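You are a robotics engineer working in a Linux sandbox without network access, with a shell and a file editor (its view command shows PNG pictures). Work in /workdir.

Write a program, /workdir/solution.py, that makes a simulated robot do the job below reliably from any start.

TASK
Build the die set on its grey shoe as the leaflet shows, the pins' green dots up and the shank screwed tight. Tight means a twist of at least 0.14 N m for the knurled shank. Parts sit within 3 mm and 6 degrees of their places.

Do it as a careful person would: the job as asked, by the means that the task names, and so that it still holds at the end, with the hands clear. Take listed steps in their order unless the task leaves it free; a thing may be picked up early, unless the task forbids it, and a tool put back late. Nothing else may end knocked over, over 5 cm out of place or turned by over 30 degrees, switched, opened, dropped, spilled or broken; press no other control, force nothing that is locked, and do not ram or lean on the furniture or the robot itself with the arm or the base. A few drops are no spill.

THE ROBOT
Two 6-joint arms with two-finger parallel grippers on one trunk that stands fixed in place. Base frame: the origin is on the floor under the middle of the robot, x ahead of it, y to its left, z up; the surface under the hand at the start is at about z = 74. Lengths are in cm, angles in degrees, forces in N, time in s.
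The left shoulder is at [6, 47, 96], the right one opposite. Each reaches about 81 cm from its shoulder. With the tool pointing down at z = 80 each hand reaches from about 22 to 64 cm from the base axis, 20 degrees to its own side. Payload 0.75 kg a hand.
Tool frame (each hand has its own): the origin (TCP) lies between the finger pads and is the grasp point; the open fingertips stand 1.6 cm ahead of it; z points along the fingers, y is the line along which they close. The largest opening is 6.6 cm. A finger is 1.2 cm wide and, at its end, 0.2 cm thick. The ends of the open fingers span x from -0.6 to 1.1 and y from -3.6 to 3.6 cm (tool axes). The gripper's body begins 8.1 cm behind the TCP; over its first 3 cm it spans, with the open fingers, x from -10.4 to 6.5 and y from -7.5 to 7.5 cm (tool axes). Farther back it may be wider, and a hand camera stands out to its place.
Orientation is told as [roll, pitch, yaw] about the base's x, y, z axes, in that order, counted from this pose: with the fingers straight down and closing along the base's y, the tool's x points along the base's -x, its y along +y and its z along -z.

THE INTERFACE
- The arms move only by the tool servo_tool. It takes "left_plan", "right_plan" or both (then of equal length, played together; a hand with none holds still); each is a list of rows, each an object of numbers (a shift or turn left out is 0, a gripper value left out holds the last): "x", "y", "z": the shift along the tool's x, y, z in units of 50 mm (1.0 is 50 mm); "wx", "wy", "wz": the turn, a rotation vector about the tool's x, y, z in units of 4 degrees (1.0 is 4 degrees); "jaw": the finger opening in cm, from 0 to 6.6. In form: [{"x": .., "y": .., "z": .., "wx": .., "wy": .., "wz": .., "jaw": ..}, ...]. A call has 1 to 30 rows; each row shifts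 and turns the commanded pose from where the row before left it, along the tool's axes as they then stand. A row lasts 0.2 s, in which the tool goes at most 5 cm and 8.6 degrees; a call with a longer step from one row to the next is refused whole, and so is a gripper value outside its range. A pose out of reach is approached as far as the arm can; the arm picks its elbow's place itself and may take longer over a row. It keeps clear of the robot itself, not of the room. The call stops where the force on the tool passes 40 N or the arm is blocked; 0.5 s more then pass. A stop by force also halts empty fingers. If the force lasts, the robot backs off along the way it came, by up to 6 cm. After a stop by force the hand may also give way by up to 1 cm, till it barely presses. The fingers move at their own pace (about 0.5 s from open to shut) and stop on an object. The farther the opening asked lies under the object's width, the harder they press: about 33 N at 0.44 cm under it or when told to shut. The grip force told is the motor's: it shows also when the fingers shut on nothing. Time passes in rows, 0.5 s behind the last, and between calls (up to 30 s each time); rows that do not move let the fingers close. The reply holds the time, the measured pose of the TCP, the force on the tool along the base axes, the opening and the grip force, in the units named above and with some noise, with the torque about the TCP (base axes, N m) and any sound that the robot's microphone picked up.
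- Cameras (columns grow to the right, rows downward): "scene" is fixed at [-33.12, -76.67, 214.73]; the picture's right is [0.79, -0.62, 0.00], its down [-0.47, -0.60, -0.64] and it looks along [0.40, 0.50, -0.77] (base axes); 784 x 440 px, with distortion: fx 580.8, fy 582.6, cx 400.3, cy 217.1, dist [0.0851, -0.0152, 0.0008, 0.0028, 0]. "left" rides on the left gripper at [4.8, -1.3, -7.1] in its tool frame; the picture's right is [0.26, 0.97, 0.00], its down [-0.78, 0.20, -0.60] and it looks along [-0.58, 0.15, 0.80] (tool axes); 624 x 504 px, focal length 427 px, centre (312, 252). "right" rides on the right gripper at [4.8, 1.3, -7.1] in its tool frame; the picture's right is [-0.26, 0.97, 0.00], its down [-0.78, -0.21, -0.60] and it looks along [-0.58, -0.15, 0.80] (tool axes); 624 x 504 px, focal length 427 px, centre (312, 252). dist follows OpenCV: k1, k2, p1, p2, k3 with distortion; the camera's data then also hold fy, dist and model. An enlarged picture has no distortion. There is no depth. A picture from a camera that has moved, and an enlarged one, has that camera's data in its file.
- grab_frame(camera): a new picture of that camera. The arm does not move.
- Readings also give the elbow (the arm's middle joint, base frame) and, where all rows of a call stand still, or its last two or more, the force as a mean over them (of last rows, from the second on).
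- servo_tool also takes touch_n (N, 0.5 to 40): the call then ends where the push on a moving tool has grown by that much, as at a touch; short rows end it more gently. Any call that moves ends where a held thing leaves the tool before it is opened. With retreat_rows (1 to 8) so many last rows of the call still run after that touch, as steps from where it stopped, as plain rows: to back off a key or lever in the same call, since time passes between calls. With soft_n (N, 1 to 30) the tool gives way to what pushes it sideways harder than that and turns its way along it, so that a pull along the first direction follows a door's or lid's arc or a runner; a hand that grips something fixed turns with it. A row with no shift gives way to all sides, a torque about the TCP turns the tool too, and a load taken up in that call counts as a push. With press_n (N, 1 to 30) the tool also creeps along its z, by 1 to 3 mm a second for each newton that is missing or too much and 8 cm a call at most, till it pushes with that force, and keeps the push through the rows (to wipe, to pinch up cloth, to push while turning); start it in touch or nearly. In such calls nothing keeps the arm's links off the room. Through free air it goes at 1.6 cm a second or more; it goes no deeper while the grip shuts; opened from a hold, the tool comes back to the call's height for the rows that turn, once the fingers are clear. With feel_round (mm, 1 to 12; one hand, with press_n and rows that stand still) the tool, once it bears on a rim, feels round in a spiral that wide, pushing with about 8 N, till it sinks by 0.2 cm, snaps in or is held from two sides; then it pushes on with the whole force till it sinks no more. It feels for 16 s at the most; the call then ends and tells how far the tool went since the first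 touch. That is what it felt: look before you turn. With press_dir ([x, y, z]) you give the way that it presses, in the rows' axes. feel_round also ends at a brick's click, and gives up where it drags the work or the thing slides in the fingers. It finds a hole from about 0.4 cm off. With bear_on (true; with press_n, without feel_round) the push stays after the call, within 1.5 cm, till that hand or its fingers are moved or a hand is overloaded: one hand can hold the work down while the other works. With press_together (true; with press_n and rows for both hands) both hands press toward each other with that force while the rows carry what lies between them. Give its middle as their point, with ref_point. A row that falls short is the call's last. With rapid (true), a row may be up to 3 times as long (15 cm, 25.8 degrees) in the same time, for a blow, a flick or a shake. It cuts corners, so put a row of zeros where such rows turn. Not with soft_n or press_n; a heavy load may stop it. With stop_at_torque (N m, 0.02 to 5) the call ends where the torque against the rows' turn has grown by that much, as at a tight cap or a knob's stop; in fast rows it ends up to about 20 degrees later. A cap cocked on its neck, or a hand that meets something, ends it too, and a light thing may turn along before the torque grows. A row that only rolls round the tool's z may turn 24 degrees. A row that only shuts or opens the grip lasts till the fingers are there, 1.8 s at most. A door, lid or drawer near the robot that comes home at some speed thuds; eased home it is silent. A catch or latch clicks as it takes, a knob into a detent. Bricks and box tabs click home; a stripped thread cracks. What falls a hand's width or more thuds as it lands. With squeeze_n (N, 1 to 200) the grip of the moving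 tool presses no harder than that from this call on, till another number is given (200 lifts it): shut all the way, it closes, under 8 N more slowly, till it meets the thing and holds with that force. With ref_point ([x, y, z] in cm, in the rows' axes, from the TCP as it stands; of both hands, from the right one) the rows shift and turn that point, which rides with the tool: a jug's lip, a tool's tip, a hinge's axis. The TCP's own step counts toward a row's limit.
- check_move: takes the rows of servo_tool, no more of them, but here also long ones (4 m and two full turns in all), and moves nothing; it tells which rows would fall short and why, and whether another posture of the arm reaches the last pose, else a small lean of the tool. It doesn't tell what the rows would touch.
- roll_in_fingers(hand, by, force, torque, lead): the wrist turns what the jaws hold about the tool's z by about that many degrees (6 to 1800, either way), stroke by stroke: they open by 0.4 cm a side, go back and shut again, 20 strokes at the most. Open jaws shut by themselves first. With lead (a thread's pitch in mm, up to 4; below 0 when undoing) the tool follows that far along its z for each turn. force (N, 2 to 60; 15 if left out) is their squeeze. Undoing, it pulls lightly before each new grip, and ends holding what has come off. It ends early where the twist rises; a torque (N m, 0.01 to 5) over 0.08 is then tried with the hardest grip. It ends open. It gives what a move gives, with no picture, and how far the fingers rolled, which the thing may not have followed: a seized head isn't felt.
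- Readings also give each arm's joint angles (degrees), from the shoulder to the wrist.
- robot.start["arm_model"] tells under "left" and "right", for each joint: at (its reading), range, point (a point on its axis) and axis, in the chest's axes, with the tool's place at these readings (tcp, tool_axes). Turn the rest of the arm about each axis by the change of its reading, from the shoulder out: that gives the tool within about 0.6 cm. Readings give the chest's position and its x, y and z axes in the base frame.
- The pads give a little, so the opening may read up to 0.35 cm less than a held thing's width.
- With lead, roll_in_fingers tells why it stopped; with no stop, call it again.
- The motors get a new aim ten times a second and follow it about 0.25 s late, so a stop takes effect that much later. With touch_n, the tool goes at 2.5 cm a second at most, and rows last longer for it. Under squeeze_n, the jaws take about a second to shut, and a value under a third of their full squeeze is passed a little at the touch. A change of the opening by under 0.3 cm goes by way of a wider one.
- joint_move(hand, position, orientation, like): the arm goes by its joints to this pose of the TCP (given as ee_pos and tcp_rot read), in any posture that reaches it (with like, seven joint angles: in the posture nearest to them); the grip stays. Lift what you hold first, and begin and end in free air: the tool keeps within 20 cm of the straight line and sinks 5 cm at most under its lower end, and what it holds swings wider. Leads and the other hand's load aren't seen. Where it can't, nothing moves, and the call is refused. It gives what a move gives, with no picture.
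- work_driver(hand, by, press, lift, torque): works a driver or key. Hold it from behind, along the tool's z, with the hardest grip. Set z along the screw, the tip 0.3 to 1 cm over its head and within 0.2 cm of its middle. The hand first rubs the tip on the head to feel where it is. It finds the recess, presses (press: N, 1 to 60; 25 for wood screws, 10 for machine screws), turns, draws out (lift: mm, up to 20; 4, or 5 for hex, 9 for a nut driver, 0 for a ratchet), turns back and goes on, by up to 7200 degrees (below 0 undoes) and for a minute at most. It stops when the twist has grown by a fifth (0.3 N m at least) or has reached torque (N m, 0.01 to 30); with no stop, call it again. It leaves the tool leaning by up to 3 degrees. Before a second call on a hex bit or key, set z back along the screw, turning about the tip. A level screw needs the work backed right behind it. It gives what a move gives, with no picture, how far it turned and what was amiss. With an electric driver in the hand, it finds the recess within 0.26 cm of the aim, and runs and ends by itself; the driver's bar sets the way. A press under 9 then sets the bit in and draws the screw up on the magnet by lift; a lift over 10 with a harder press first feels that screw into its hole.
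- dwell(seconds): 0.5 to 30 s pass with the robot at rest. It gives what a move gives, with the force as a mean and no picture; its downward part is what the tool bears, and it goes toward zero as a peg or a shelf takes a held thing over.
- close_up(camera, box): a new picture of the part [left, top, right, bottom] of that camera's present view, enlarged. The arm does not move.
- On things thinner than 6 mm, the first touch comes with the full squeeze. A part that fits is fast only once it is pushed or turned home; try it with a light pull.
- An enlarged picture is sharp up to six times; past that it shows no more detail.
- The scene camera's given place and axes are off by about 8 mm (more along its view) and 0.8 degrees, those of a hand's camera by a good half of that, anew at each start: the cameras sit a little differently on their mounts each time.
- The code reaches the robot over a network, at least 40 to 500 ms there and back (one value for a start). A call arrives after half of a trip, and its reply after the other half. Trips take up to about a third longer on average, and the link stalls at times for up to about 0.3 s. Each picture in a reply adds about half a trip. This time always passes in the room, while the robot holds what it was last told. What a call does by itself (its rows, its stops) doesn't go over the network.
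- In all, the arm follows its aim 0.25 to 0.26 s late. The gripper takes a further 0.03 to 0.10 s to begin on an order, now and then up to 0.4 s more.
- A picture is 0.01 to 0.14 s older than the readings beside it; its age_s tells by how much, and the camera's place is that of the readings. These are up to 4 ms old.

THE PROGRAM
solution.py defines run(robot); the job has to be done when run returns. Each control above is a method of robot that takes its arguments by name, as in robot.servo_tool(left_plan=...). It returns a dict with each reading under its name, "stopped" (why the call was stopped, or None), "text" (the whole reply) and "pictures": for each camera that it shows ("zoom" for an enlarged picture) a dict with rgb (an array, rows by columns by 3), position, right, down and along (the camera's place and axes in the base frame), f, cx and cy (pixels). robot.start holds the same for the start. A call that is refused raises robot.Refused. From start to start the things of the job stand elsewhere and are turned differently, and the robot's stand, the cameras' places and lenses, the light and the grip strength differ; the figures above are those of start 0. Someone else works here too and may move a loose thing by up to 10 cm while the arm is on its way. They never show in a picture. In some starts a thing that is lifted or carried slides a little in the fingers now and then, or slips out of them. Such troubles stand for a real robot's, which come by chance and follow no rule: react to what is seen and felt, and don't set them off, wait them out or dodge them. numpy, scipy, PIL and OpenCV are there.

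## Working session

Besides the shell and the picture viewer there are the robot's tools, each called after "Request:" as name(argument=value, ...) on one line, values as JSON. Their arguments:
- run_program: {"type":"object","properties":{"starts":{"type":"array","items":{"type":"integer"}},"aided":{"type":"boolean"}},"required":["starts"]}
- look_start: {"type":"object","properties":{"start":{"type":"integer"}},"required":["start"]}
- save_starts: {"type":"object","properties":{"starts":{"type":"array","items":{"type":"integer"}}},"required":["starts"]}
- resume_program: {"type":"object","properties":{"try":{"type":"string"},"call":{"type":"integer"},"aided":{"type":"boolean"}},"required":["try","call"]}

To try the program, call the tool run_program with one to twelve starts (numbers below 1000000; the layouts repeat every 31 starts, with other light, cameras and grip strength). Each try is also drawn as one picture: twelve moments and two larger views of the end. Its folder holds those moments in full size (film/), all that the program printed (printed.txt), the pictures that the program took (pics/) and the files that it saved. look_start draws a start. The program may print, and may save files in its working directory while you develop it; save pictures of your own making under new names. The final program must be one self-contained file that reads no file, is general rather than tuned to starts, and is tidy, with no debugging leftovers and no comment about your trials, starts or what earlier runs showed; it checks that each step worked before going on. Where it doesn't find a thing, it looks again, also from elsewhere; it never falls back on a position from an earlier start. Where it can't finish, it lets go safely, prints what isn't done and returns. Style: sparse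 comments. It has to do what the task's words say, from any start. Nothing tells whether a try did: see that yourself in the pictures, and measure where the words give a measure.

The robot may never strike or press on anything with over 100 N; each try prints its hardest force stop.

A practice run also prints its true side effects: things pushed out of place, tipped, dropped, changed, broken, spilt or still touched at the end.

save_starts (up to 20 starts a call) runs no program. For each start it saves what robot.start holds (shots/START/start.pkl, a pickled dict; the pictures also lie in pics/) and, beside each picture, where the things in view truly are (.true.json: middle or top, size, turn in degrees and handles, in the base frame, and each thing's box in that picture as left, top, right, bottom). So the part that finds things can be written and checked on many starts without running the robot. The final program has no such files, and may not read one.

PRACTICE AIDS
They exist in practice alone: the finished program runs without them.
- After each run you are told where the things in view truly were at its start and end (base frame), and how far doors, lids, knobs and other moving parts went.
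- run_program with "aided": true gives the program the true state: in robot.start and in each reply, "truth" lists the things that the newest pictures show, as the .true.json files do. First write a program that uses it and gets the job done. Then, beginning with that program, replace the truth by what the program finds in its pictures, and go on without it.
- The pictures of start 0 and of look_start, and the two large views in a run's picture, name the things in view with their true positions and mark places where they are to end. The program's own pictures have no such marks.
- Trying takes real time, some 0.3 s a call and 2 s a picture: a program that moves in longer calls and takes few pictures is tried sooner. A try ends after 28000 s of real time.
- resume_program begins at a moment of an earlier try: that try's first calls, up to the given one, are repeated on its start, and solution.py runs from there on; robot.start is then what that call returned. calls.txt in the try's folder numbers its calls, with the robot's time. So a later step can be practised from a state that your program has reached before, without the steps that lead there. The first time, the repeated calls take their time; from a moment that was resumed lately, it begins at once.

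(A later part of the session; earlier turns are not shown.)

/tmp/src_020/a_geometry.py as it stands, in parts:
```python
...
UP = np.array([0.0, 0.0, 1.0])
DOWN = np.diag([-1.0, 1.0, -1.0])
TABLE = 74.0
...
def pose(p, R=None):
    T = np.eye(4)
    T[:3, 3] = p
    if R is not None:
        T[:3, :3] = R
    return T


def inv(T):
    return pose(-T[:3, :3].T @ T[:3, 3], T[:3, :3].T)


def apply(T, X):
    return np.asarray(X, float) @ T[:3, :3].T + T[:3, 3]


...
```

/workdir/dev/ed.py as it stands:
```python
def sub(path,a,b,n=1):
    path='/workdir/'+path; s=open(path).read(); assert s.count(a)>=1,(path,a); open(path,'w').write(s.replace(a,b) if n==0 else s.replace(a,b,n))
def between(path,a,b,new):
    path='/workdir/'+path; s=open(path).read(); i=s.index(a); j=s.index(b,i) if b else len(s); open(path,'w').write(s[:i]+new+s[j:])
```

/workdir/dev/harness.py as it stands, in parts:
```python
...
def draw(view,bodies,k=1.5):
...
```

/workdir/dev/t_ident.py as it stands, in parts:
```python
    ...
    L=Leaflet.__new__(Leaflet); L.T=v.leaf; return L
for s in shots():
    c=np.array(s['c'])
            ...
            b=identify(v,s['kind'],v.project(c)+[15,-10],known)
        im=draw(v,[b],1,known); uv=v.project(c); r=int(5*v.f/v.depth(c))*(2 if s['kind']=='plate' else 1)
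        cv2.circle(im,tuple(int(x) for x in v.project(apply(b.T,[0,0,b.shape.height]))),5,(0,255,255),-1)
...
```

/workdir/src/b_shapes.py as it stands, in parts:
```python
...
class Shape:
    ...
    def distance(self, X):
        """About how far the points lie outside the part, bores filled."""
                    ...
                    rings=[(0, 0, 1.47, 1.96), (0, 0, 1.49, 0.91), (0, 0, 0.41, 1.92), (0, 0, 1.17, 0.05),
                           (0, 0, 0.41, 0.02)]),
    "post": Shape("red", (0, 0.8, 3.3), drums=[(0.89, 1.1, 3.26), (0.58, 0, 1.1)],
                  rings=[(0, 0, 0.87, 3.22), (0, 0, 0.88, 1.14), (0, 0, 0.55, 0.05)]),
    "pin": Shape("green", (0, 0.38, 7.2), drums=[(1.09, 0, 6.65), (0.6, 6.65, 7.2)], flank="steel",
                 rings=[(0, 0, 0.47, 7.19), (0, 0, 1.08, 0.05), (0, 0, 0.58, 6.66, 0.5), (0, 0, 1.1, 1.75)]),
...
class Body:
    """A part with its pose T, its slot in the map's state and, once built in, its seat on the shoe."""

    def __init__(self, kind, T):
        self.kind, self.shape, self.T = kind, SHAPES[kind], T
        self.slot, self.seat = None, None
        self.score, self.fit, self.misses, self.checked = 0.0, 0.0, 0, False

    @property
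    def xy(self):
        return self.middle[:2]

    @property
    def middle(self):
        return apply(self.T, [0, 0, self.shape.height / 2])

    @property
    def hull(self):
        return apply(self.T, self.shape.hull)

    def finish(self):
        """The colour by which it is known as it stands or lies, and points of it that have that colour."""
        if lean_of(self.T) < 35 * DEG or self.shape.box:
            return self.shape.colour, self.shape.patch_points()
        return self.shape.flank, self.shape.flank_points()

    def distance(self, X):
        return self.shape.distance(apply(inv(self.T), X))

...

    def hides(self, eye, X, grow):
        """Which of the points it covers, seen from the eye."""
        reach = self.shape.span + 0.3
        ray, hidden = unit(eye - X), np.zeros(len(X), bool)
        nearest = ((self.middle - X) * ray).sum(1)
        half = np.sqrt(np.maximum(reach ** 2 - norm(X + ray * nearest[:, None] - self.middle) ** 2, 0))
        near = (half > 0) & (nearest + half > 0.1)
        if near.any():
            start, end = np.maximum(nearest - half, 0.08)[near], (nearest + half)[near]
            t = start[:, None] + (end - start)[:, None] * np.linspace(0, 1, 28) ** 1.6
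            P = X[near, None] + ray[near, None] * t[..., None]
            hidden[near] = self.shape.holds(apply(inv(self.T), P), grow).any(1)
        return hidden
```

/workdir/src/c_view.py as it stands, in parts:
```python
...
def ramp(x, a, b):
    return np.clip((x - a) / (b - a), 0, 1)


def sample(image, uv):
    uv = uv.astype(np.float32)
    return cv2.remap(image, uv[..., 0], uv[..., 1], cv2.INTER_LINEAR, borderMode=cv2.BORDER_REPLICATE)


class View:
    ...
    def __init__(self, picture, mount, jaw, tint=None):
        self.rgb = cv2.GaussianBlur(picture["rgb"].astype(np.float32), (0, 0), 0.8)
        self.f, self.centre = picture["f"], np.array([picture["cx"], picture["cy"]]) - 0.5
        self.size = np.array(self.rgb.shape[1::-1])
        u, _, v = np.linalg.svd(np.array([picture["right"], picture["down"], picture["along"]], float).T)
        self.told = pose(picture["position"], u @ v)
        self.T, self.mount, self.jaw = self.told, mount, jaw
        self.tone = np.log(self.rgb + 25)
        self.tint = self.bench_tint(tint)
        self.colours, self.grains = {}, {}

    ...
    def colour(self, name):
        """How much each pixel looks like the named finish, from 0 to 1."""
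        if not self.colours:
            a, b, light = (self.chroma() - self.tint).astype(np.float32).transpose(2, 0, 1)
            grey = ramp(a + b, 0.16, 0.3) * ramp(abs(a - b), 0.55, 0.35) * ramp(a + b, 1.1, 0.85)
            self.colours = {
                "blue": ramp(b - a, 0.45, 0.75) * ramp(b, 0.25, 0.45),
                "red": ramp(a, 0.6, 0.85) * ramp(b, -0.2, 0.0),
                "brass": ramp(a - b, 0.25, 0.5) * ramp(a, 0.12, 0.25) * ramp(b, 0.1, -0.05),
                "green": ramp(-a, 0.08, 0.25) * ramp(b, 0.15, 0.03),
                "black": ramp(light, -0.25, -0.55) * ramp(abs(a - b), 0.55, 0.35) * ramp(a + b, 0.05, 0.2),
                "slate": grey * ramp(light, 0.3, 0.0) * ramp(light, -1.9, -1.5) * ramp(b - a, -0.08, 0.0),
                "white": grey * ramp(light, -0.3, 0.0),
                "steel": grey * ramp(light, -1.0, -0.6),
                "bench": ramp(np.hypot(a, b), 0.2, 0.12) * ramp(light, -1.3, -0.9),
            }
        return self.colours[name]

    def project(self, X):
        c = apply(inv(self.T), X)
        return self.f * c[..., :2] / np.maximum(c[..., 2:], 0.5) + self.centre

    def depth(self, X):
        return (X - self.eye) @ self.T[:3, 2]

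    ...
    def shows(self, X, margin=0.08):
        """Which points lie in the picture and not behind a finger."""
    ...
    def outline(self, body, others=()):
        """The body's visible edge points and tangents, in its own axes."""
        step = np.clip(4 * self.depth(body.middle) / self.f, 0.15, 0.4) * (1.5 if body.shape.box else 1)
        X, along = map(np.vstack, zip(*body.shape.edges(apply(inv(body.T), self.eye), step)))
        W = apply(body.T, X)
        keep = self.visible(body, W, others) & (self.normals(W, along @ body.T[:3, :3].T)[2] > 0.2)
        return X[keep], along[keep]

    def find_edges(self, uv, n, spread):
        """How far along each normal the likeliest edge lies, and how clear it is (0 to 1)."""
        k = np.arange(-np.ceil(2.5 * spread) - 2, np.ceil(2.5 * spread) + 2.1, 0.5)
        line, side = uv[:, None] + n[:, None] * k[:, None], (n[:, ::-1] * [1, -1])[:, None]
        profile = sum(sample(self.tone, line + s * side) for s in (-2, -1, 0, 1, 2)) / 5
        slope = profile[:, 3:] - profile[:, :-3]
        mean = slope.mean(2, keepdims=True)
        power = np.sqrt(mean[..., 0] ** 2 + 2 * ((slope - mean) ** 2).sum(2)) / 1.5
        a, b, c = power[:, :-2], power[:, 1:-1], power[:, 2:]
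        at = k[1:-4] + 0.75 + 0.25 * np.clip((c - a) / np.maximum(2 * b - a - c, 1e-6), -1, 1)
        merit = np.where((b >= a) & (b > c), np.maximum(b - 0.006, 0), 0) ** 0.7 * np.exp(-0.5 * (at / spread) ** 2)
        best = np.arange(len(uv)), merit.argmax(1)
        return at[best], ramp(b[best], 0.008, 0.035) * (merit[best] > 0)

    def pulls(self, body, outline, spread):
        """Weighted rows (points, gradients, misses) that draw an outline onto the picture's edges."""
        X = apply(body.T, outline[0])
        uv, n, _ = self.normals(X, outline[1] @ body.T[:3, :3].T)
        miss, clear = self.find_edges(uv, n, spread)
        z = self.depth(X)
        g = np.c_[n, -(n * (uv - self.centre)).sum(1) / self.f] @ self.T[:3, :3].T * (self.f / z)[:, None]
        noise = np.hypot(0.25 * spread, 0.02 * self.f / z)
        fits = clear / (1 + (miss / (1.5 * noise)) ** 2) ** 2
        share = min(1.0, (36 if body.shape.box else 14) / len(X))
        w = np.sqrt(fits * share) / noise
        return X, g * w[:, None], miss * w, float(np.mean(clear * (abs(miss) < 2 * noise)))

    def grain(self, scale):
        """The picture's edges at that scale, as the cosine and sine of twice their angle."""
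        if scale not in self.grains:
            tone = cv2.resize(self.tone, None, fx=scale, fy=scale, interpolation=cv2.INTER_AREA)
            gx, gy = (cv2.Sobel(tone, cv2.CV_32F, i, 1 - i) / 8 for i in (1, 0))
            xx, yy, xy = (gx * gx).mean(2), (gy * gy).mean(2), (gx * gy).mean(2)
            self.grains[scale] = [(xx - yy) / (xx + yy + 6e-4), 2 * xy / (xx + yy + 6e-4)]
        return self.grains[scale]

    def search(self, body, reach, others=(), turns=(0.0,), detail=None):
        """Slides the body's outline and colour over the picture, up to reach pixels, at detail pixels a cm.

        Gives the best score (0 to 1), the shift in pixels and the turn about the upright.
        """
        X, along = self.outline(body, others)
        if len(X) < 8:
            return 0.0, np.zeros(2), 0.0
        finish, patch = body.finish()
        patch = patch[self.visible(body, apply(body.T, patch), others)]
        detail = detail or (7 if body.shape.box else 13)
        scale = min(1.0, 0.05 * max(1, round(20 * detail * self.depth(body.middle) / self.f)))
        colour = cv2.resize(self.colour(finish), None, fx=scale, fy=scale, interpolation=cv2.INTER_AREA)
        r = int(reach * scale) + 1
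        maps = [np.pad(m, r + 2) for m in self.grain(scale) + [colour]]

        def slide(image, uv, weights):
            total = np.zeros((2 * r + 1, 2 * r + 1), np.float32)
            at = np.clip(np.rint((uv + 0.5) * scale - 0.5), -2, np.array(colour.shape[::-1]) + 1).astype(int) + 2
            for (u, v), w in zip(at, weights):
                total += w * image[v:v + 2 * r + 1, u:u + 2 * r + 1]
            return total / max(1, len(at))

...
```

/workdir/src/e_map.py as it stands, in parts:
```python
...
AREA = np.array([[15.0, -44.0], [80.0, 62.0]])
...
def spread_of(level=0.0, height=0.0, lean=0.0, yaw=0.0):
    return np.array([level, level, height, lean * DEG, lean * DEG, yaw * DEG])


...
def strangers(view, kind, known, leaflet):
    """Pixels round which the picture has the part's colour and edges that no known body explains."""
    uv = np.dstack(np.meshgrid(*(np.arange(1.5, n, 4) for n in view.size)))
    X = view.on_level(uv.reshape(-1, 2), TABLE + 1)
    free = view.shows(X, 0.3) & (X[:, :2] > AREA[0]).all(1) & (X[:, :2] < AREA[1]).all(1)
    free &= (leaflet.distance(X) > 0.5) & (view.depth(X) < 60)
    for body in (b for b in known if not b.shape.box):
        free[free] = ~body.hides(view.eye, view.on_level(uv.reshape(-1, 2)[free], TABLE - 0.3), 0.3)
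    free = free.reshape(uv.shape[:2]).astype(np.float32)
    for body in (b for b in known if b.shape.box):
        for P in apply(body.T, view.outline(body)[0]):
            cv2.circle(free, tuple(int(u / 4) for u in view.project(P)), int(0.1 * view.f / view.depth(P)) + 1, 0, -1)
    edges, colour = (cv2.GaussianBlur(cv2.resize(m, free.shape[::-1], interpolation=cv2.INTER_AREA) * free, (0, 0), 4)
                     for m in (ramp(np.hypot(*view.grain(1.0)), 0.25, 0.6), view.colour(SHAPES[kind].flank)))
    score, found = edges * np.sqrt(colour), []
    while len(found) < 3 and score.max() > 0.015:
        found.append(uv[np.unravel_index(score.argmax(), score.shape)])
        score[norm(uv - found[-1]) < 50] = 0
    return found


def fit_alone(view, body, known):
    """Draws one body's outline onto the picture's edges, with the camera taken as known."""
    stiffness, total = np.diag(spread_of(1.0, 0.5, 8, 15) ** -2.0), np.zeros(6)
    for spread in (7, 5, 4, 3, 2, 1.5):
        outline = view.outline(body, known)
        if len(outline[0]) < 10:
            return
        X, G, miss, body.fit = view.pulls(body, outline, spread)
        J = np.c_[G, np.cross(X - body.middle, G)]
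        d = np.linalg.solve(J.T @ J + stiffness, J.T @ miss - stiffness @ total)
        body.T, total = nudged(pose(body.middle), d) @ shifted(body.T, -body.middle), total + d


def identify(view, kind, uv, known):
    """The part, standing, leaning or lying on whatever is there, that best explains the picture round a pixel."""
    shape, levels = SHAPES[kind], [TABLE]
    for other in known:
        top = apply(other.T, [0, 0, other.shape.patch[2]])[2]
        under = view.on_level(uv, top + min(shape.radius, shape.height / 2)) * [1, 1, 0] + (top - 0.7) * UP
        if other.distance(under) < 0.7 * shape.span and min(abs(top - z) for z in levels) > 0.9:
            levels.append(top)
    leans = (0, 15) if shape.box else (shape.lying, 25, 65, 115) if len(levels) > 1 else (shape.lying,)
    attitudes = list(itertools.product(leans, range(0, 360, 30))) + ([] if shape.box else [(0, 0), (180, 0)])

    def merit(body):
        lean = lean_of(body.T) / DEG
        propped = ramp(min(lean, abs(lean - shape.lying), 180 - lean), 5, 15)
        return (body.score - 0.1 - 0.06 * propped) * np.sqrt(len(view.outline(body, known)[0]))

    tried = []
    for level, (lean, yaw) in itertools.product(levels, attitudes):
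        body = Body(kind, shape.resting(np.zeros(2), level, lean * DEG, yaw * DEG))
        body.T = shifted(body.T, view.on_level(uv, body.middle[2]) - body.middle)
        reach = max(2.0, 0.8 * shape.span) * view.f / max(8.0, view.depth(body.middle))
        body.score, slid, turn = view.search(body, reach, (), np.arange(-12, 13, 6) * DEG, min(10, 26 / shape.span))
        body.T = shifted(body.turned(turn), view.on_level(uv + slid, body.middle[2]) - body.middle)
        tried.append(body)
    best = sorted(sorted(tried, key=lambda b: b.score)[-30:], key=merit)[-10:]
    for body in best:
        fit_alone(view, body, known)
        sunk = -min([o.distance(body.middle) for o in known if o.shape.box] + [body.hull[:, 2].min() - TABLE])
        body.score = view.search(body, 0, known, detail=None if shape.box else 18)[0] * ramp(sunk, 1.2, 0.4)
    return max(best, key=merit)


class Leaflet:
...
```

View /workdir/v/a.png

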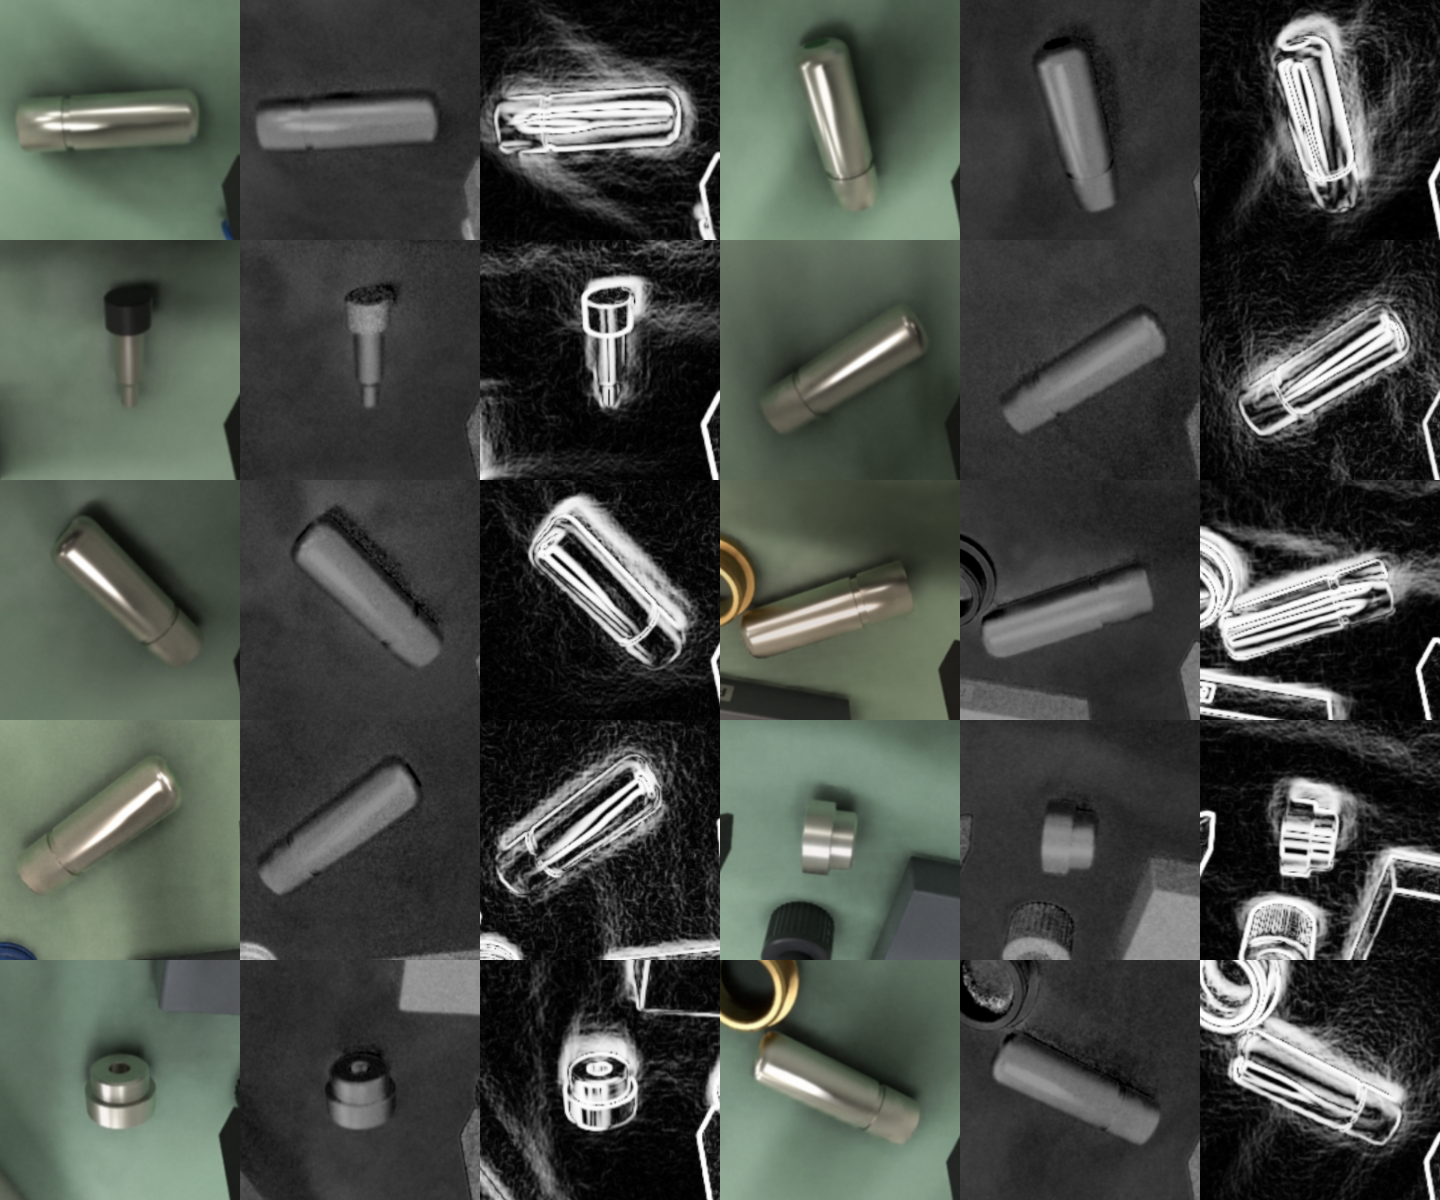

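View /workdir/v/b.png

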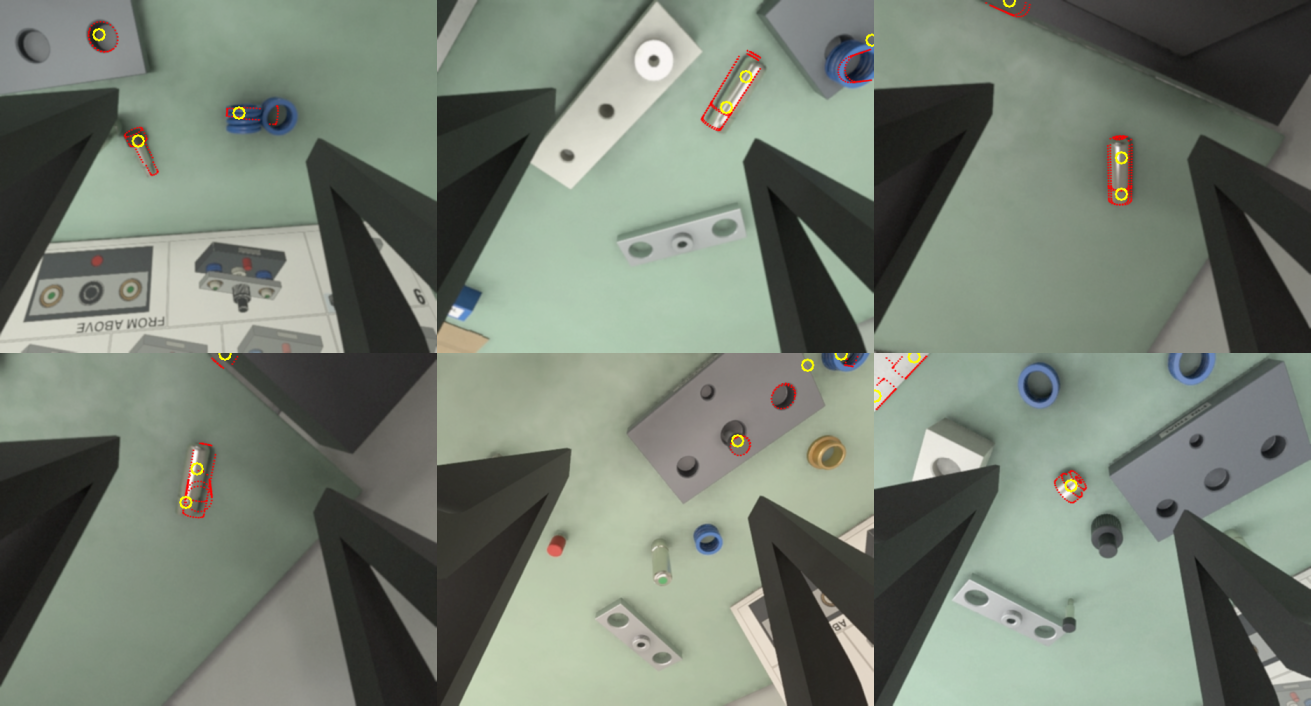

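```bash
cd /workdir/dev && python3 - <<'E'
from ed import *
B='src/b_shapes.py'; C='src/c_view.py'; M='src/e_map.py'
sub(B,'''    def finish(self):''','''    @property
    def glints(self):
        """Whether it lies on the bench with highlights that outshine its outline."""
        return self.kind in ("pin", "button", "punch") and abs(self.T[2, 2]) < 0.6 and self.middle[2] < TABLE + 2.8

    def finish(self):''')
sub(C,'''        self.tone = np.log(self.rgb + 25)
''','''        hue = np.log(self.rgb + 8)
        self.tones = {False: np.log(self.rgb + 25), True: 2.5 * hue - 2.4 * hue.mean(2, keepdims=True)}
''')
sub(C,"def find_edges(self, uv, n, spread):","def find_edges(self, tone, uv, n, spread):")
sub(C,"sample(self.tone, line","sample(tone, line")
sub(C,"miss, clear = self.find_edges(uv, n, spread)","spread = max(spread, 0.12 * body.glints * self.f / self.depth(body.middle))\n        miss, clear = self.find_edges(self.tones[body.glints], uv, n, spread)")
sub(C,"def grain(self, scale):","def grain(self, scale, by_hue=False):")
sub(C,"if scale not in self.grains:","if (scale, by_hue) not in self.grains:")
sub(C,"cv2.resize(self.tone, None","cv2.resize(self.tones[by_hue], None")
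sub(C,"self.grains[scale]","self.grains[scale, by_hue]",0)
sub(C,"turns=(0.0,), detail=None):","turns=(0.0,), detail=None, by_hue=True):")
sub(C,"(7 if body.shape.box else 13)","(7 if body.shape.box or body.glints else 13)")
sub(C,"self.grain(scale) + [colour]","self.grain(scale, by_hue and body.glints) + [colour]")
sub(M,"(X[:, :2] > AREA[0]).all(1) & (X[:, :2] < AREA[1]).all(1)\n    free &=","(X[:, :2] > AREA[0] + 3).all(1) & (X[:, :2] < AREA[1]).all(1)\n    free &=")
sub(M,'''        for P in apply(body.T, view.outline(body)[0]):
            cv2.circle(free, tuple(int(u / 4) for u in view.project(P)), int(0.1 * view.f / view.depth(P)) + 1, 0, -1)
''','''        discs = [(P, 0.4) for P in view.outline(body)[0]] + [((x, y, z), r) for x, y, r, z in body.shape.rings]
        for P, r in ((apply(body.T, P), r) for P, r in discs):
            centre = tuple(int(u / 4) for u in view.project(P))
            cv2.circle(free, centre, int(r * view.f / max(5.0, view.depth(P)) / 4) + 1, 0, -1)
''')
sub(M,"spread_of(1.0, 0.5, 8, 15)","spread_of(1.0, *((1.0, 15) if body.shape.box else (0.3, 6)), 15)")
sub(M,"for spread in (7, 5, 4, 3, 2, 1.5):","for spread in np.geomspace((0.8 if body.shape.box else 0.25) * view.f / view.depth(body.middle), 1.5, 8):")
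sub(M,'''        body.score = view.search(body, 0, known, detail=None if shape.box else 18)[0] * ramp(sunk, 1.2, 0.4)
''','''        scores = view.search(body, 0, known)[0], view.search(body, 0, known, detail=16, by_hue=False)[0]
        body.score = np.mean(scores) * ramp(sunk, 1.2, 0.4) * ramp(view.shows(body.hull).mean(), 0.3, 0.8)
''')
E
cd .. && (python3 dev/t_ident.py far > /tmp/far.txt 2>&1 &) ; time python3 dev/t_ident.py; sleep 5; cut -c1-110 /tmp/far.txt
```

```text
104 59 spring 90.0 ['8px q0.96 e0.5 t92', '57px q0.59 e7.3 t94', '52px q0.65 e1.6 t94'] 2.5s
104 80 punch 0.0 ['123px q0.20 e10.8 t83', '142px q0.45 e8.6 t83', '20px q0.90 e1.6 t22'] 2.9s
104 104 post 90.0 ['0px q0.77 e0.4 t89'] 1.2s
104 126 spring 90.0 ['13px q0.99 e0.5 t91'] 0.5s
104 132 punch 83.0 ['18px q0.55 e0.6 t84', '143px q0.28 e11.0 t84', '179px q0.73 e13.7 t25'] 2.0s
104 157 spring 0.0 ['275px q1.10 e21.6 t88', '13px q1.11 e0.6 t2', '233px q0.27 e20.1 t88'] 2.2s
104 179 bush 0.0 ['9px q1.05 e0.6 t1', '60px q0.28 e2.5 t104', '42px q0.79 e1.0 t117'] 4.5s
104 199 spring 90.0 ['8px q1.04 e0.4 t91', '43px q0.65 e0.6 t91', '54px q0.63 e1.0 t89'] 1.2s
104 205 pin 90.0 ['199px q0.60 e15.4 t180', '20px q0.48 e0.6 t88', '315px q0.99 e17.1 t178'] 2.0s
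104 227 pin 90.0 ['29px q0.57 e0.6 t88', '23px q0.56 e0.5 t90', '203px q0.92 e9.7 t26'] 2.0s
104 254 button 0.0 ['291px q0.26 e23.3 t94', '135px q0.66 e9.5 t177', '3px q1.38 e0.6 t8'] 3.1s
104 278 plate 3.0 ['58px q1.21 e0.5 t4', '8px q1.21 e0.5 t4', '84px q1.22 e0.5 t4'] 4.0s
105 61 button 0.0 ['13px q1.12 e0.8 t2', '228px q0.56 e15.1 t83', '49px q0.81 e3.0 t86'] 4.0s
105 84 punch 83.0 ['30px q0.84 e2.8 t2', '168px q0.32 e11.0 t23', '207px q0.33 e13.4 t84'] 2.0s
105 122 pin 90.0 ['21px q0.50 e0.3 t91', '34px q0.51 e0.3 t91'] 0.9s
105 147 post 90.0 ['9px q0.68 e0.4 t86'] 0.5s
105 171 pin 90.0 ['17px q0.44 e0.4 t85', '36px q0.44 e2.7 t180', '67px q0.25 e1.5 t87'] 1.1s
105 177 pin 90.0 ['19px q0.49 e3.2 t176', '31px q0.46 e3.3 t176', '252px q0.70 e24.3 t88'] 1.1s
105 197 pin 90.0 ['14px q0.45 e0.4 t88', '42px q0.45 e0.4 t88', '64px q0.44 e3.8 t176'] 1.2s
105 220 plate 17.0 ['7px q1.03 e0.5 t17', '108px q0.47 e2.4 t10', '74px q0.66 e1.7 t12'] 4.3s
106 98 punch 0.0 ['189px q0.25 e11.6 t179', '142px q1.25 e5.2 t25', '30px q0.87 e1.0 t3'] 2.6s
106 118 pin 90.0 ['24px q0.59 e6.8 t178', '27px q0.46 e0.8 t91', '183px q0.26 e12.0 t179'] 2.3s
106 138 shank 0.0 ['19px q1.21 e1.0 t1', '204px q0.38 e15.8 t175', '174px q0.11 e11.8 t109'] 2.4s
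106 159 pin 90.0 ['16px q0.59 e1.0 t91', '39px q0.45 e1.1 t87', '202px q0.59 e24.3 t92'] 1.2s
106 182 spring 0.0 ['241px q1.19 e17.5 t1', '25px q0.99 e0.9 t179', '200px q0.45 e15.8 t25'] 3.3s
107 63 button 90.0 ['6px q0.38 e0.6 t5', '291px q0.27 e17.5 t77', '310px q0.21 e19.0 t102'] 1.3s
107 103 pin 90.0 ['35px q0.50 e0.5 t91', '18px q0.58 e0.6 t90', '153px q0.65 e12.7 t89'] 1.4s
107 127 spring 180.0 ['4px q0.87 e0.5 t179'] 0.6s
107 154 shank 110.0 ['27px q1.21 e0.6 t110', '27px q1.21 e0.6 t110', '185px q0.10 e8.2 t112'] 1.5s
real	1m8.701s
user	1m5.820s
sys	0m2.322s
```

View /workdir/v/a.png

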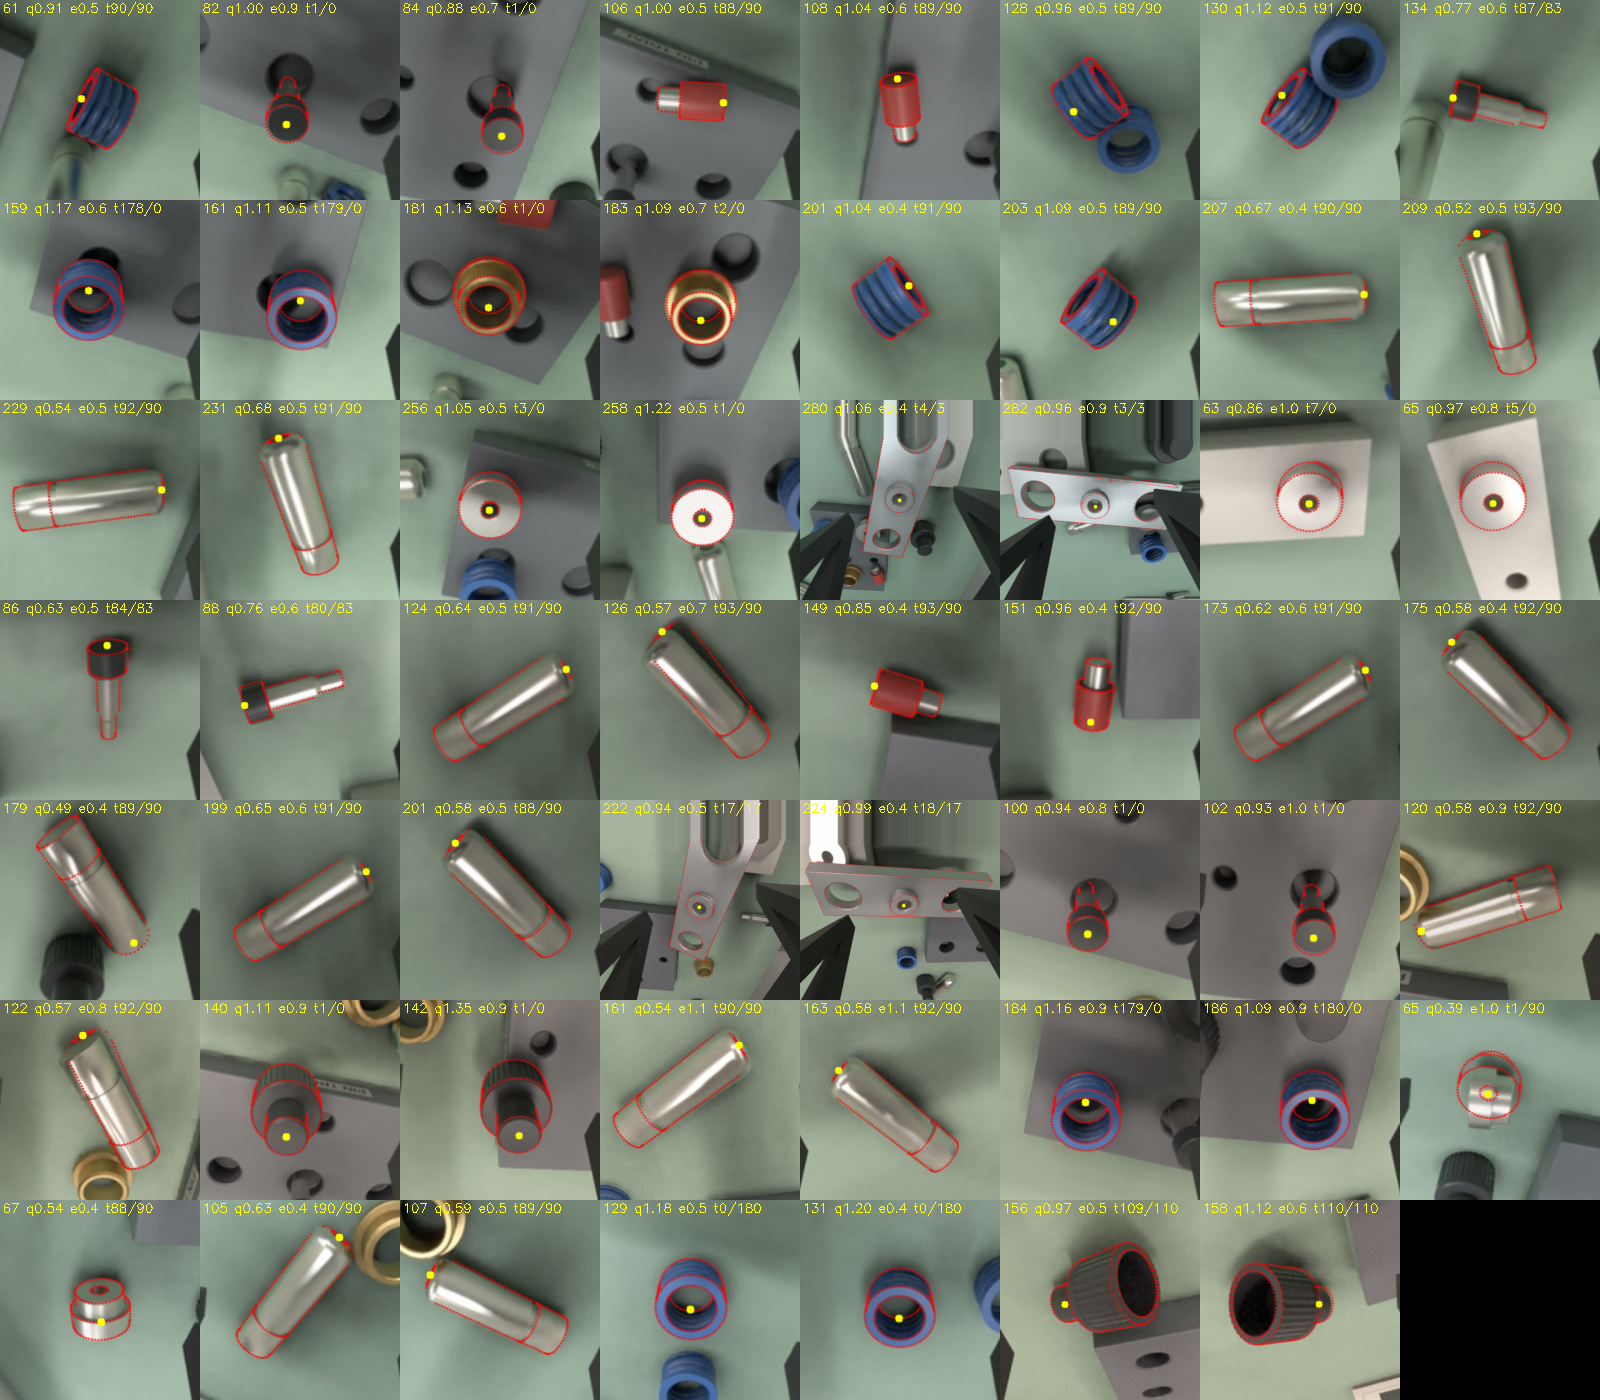

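```bash
cd /workdir/dev && python3 - <<'E'
from ed import *
B='src/b_shapes.py'; C='src/c_view.py'; M='src/e_map.py'
sub(B,'flank="steel",','flank="sheen",')
sub(B,'(0, 0, 0.41, 0.02)]),','(0, 0, 0.41, 0.02)], flank="sheen"),')
sub(B,'''    def hides(self, eye, X, grow):''','''    def reversed(self):
        """Its pose with the two ends changed over."""
        return self.T @ pose(self.shape.height * UP, DOWN)

    def hides(self, eye, X, grow):''')
sub(C,'''                "bench":''','''                "sheen": ramp(a + b, 0.05, 0.16) * ramp(abs(a - b), 0.5, 0.3) * ramp(light, -1.0, -0.6),
                "bench":''')
sub(M,'''    best = sorted(sorted(tried, key=lambda b: b.score)[-30:], key=merit)[-10:]
    for body in best:
        fit_alone(view, body, known)
        sunk = -min([o.distance(body.middle) for o in known if o.shape.box] + [body.hull[:, 2].min() - TABLE])
        scores = view.search(body, 0, known)[0], view.search(body, 0, known, detail=16, by_hue=False)[0]
        body.score = np.mean(scores) * ramp(sunk, 1.2, 0.4) * ramp(view.shows(body.hull).mean(), 0.3, 0.8)
    return max(best, key=merit)
''','''    best = [fitted(b.T) for b in sorted(sorted(tried, key=lambda b: b.score)[-30:], key=merit)[-10:]]
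    best += [fitted(b.reversed()) for b in sorted(best, key=merit)[-3:] if not shape.box]
    body = max(best, key=merit)
    if kind == "spring" and body.T[2, 2] < 0:
        body.T = body.reversed()
    return body
''')
sub(M,'''    tried = []
    for level, (lean''','''    def fitted(T):
        body = Body(kind, T)
        fit_alone(view, body, known)
        sunk = -min([o.distance(body.middle) for o in known if o.shape.box] + [body.hull[:, 2].min() - TABLE])
        scores = view.search(body, 0, known)[0], view.search(body, 0, known, detail=16, by_hue=False)[0]
        body.score = np.mean(scores) * ramp(sunk, 1.2, 0.4) * ramp(view.shows(body.hull).mean(), 0.3, 0.8)
        return body

    tried = []
    for level, (lean''')
E
cd .. && (python3 dev/t_ident.py far > /tmp/far.txt 2>&1 &) ; sed -i 's/^for s in shots():/for s in [s for s in shots() if s["kind"] in os.environ.get("K",s["kind"])]:/' dev/t_ident.py;  K=pin,button python3 dev/t_ident.py; sleep 40; grep -E "pin|button" /tmp/far.txt | cut -c1-110
```

```text
(no output)
```

View /workdir/v/a.png

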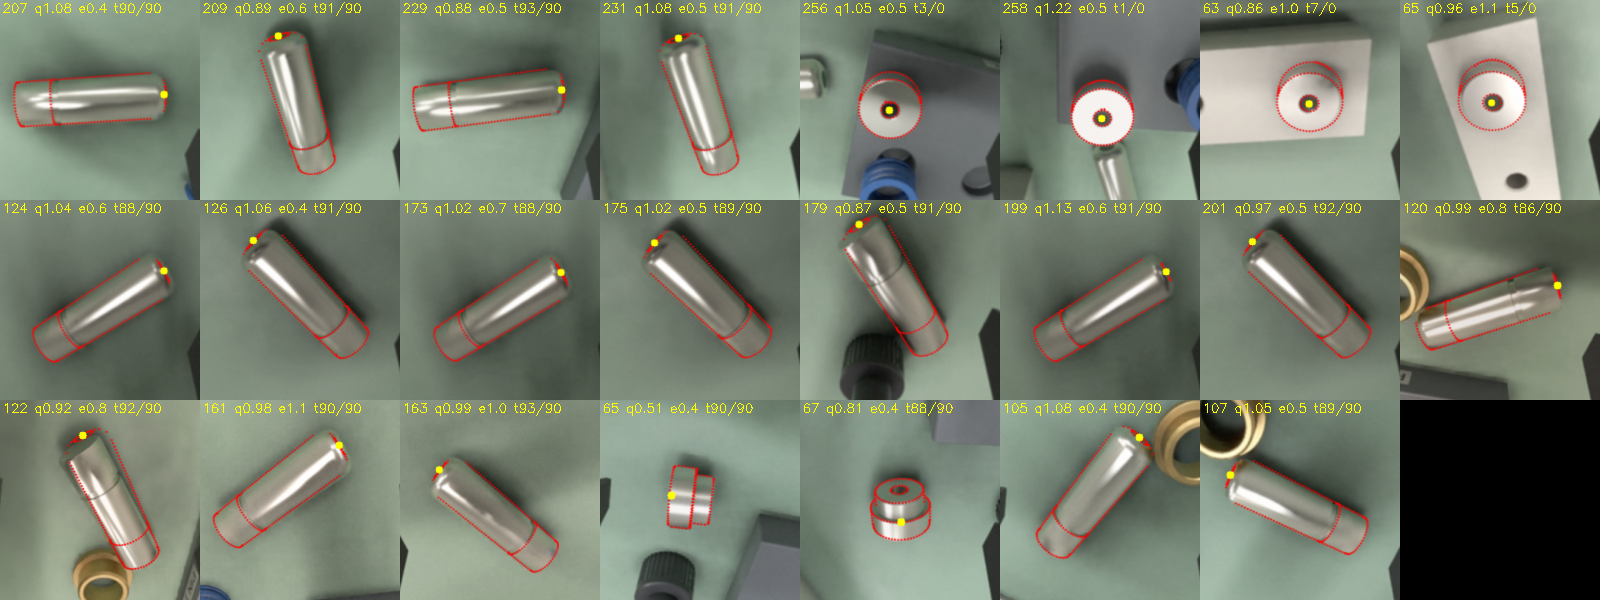

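```bash
cd /workdir/dev && python3 - <<'E'
from ed import *
M='src/e_map.py'
sub(M,'''def identify(view''','''def groove(view, T):
    """How plainly a pin at T shows the dark groove near its foot."""
    eye = apply(inv(T), view.eye)
    z, a = np.meshgrid(np.arange(1.1, 2.5, 0.03), np.arctan2(eye[1], eye[0]) + np.linspace(-0.8, 0.8, 21))
    light = sample(view.tones[False], view.project(apply(T, np.dstack([1.1 * np.cos(a), 1.1 * np.sin(a), z])))).mean(2)
    return np.clip(np.minimum(light[:, :-10], light[:, 10:]) - light[:, 5:-5], -0.02, 0.3).mean(0).max()


def identify(view''')
sub(M,'''    if kind == "spring" and body.T[2, 2] < 0:
        body.T = body.reversed()
''','''    if kind == "spring" and body.T[2, 2] < 0:
        body.T = body.reversed()
    if kind == "pin" and abs(body.T[2, 2]) < 0.8 and groove(view, body.reversed()) > groove(view, body.T):
        body = fitted(body.reversed())
''')
sub('dev/t_ident.py','''        im=draw(v,[b],1,known)''','''        if b.kind=='pin' and not far: print(f'{groove(v,b.T):.3f}/{groove(v,b.reversed()):.3f}',end=' ')
        im=draw(v,[b],1,known)''')
E
cd .. && grep -E "pin|button" /tmp/far.txt | cut -c1-110; K=pin python3 dev/t_ident.py
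```

```text
0.086/-0.008 0.189/-0.011 0.097/-0.006 0.226/-0.006 0.147/-0.003 0.217/-0.004 0.183/0.000 0.145/-0.004 0.099/-0.005 0.163/-0.004 0.165/-0.003 0.081/-0.006 0.027/-0.007 0.125/-0.003 0.143/-0.001 0.182/-0.006 0.121/-0.003 
```

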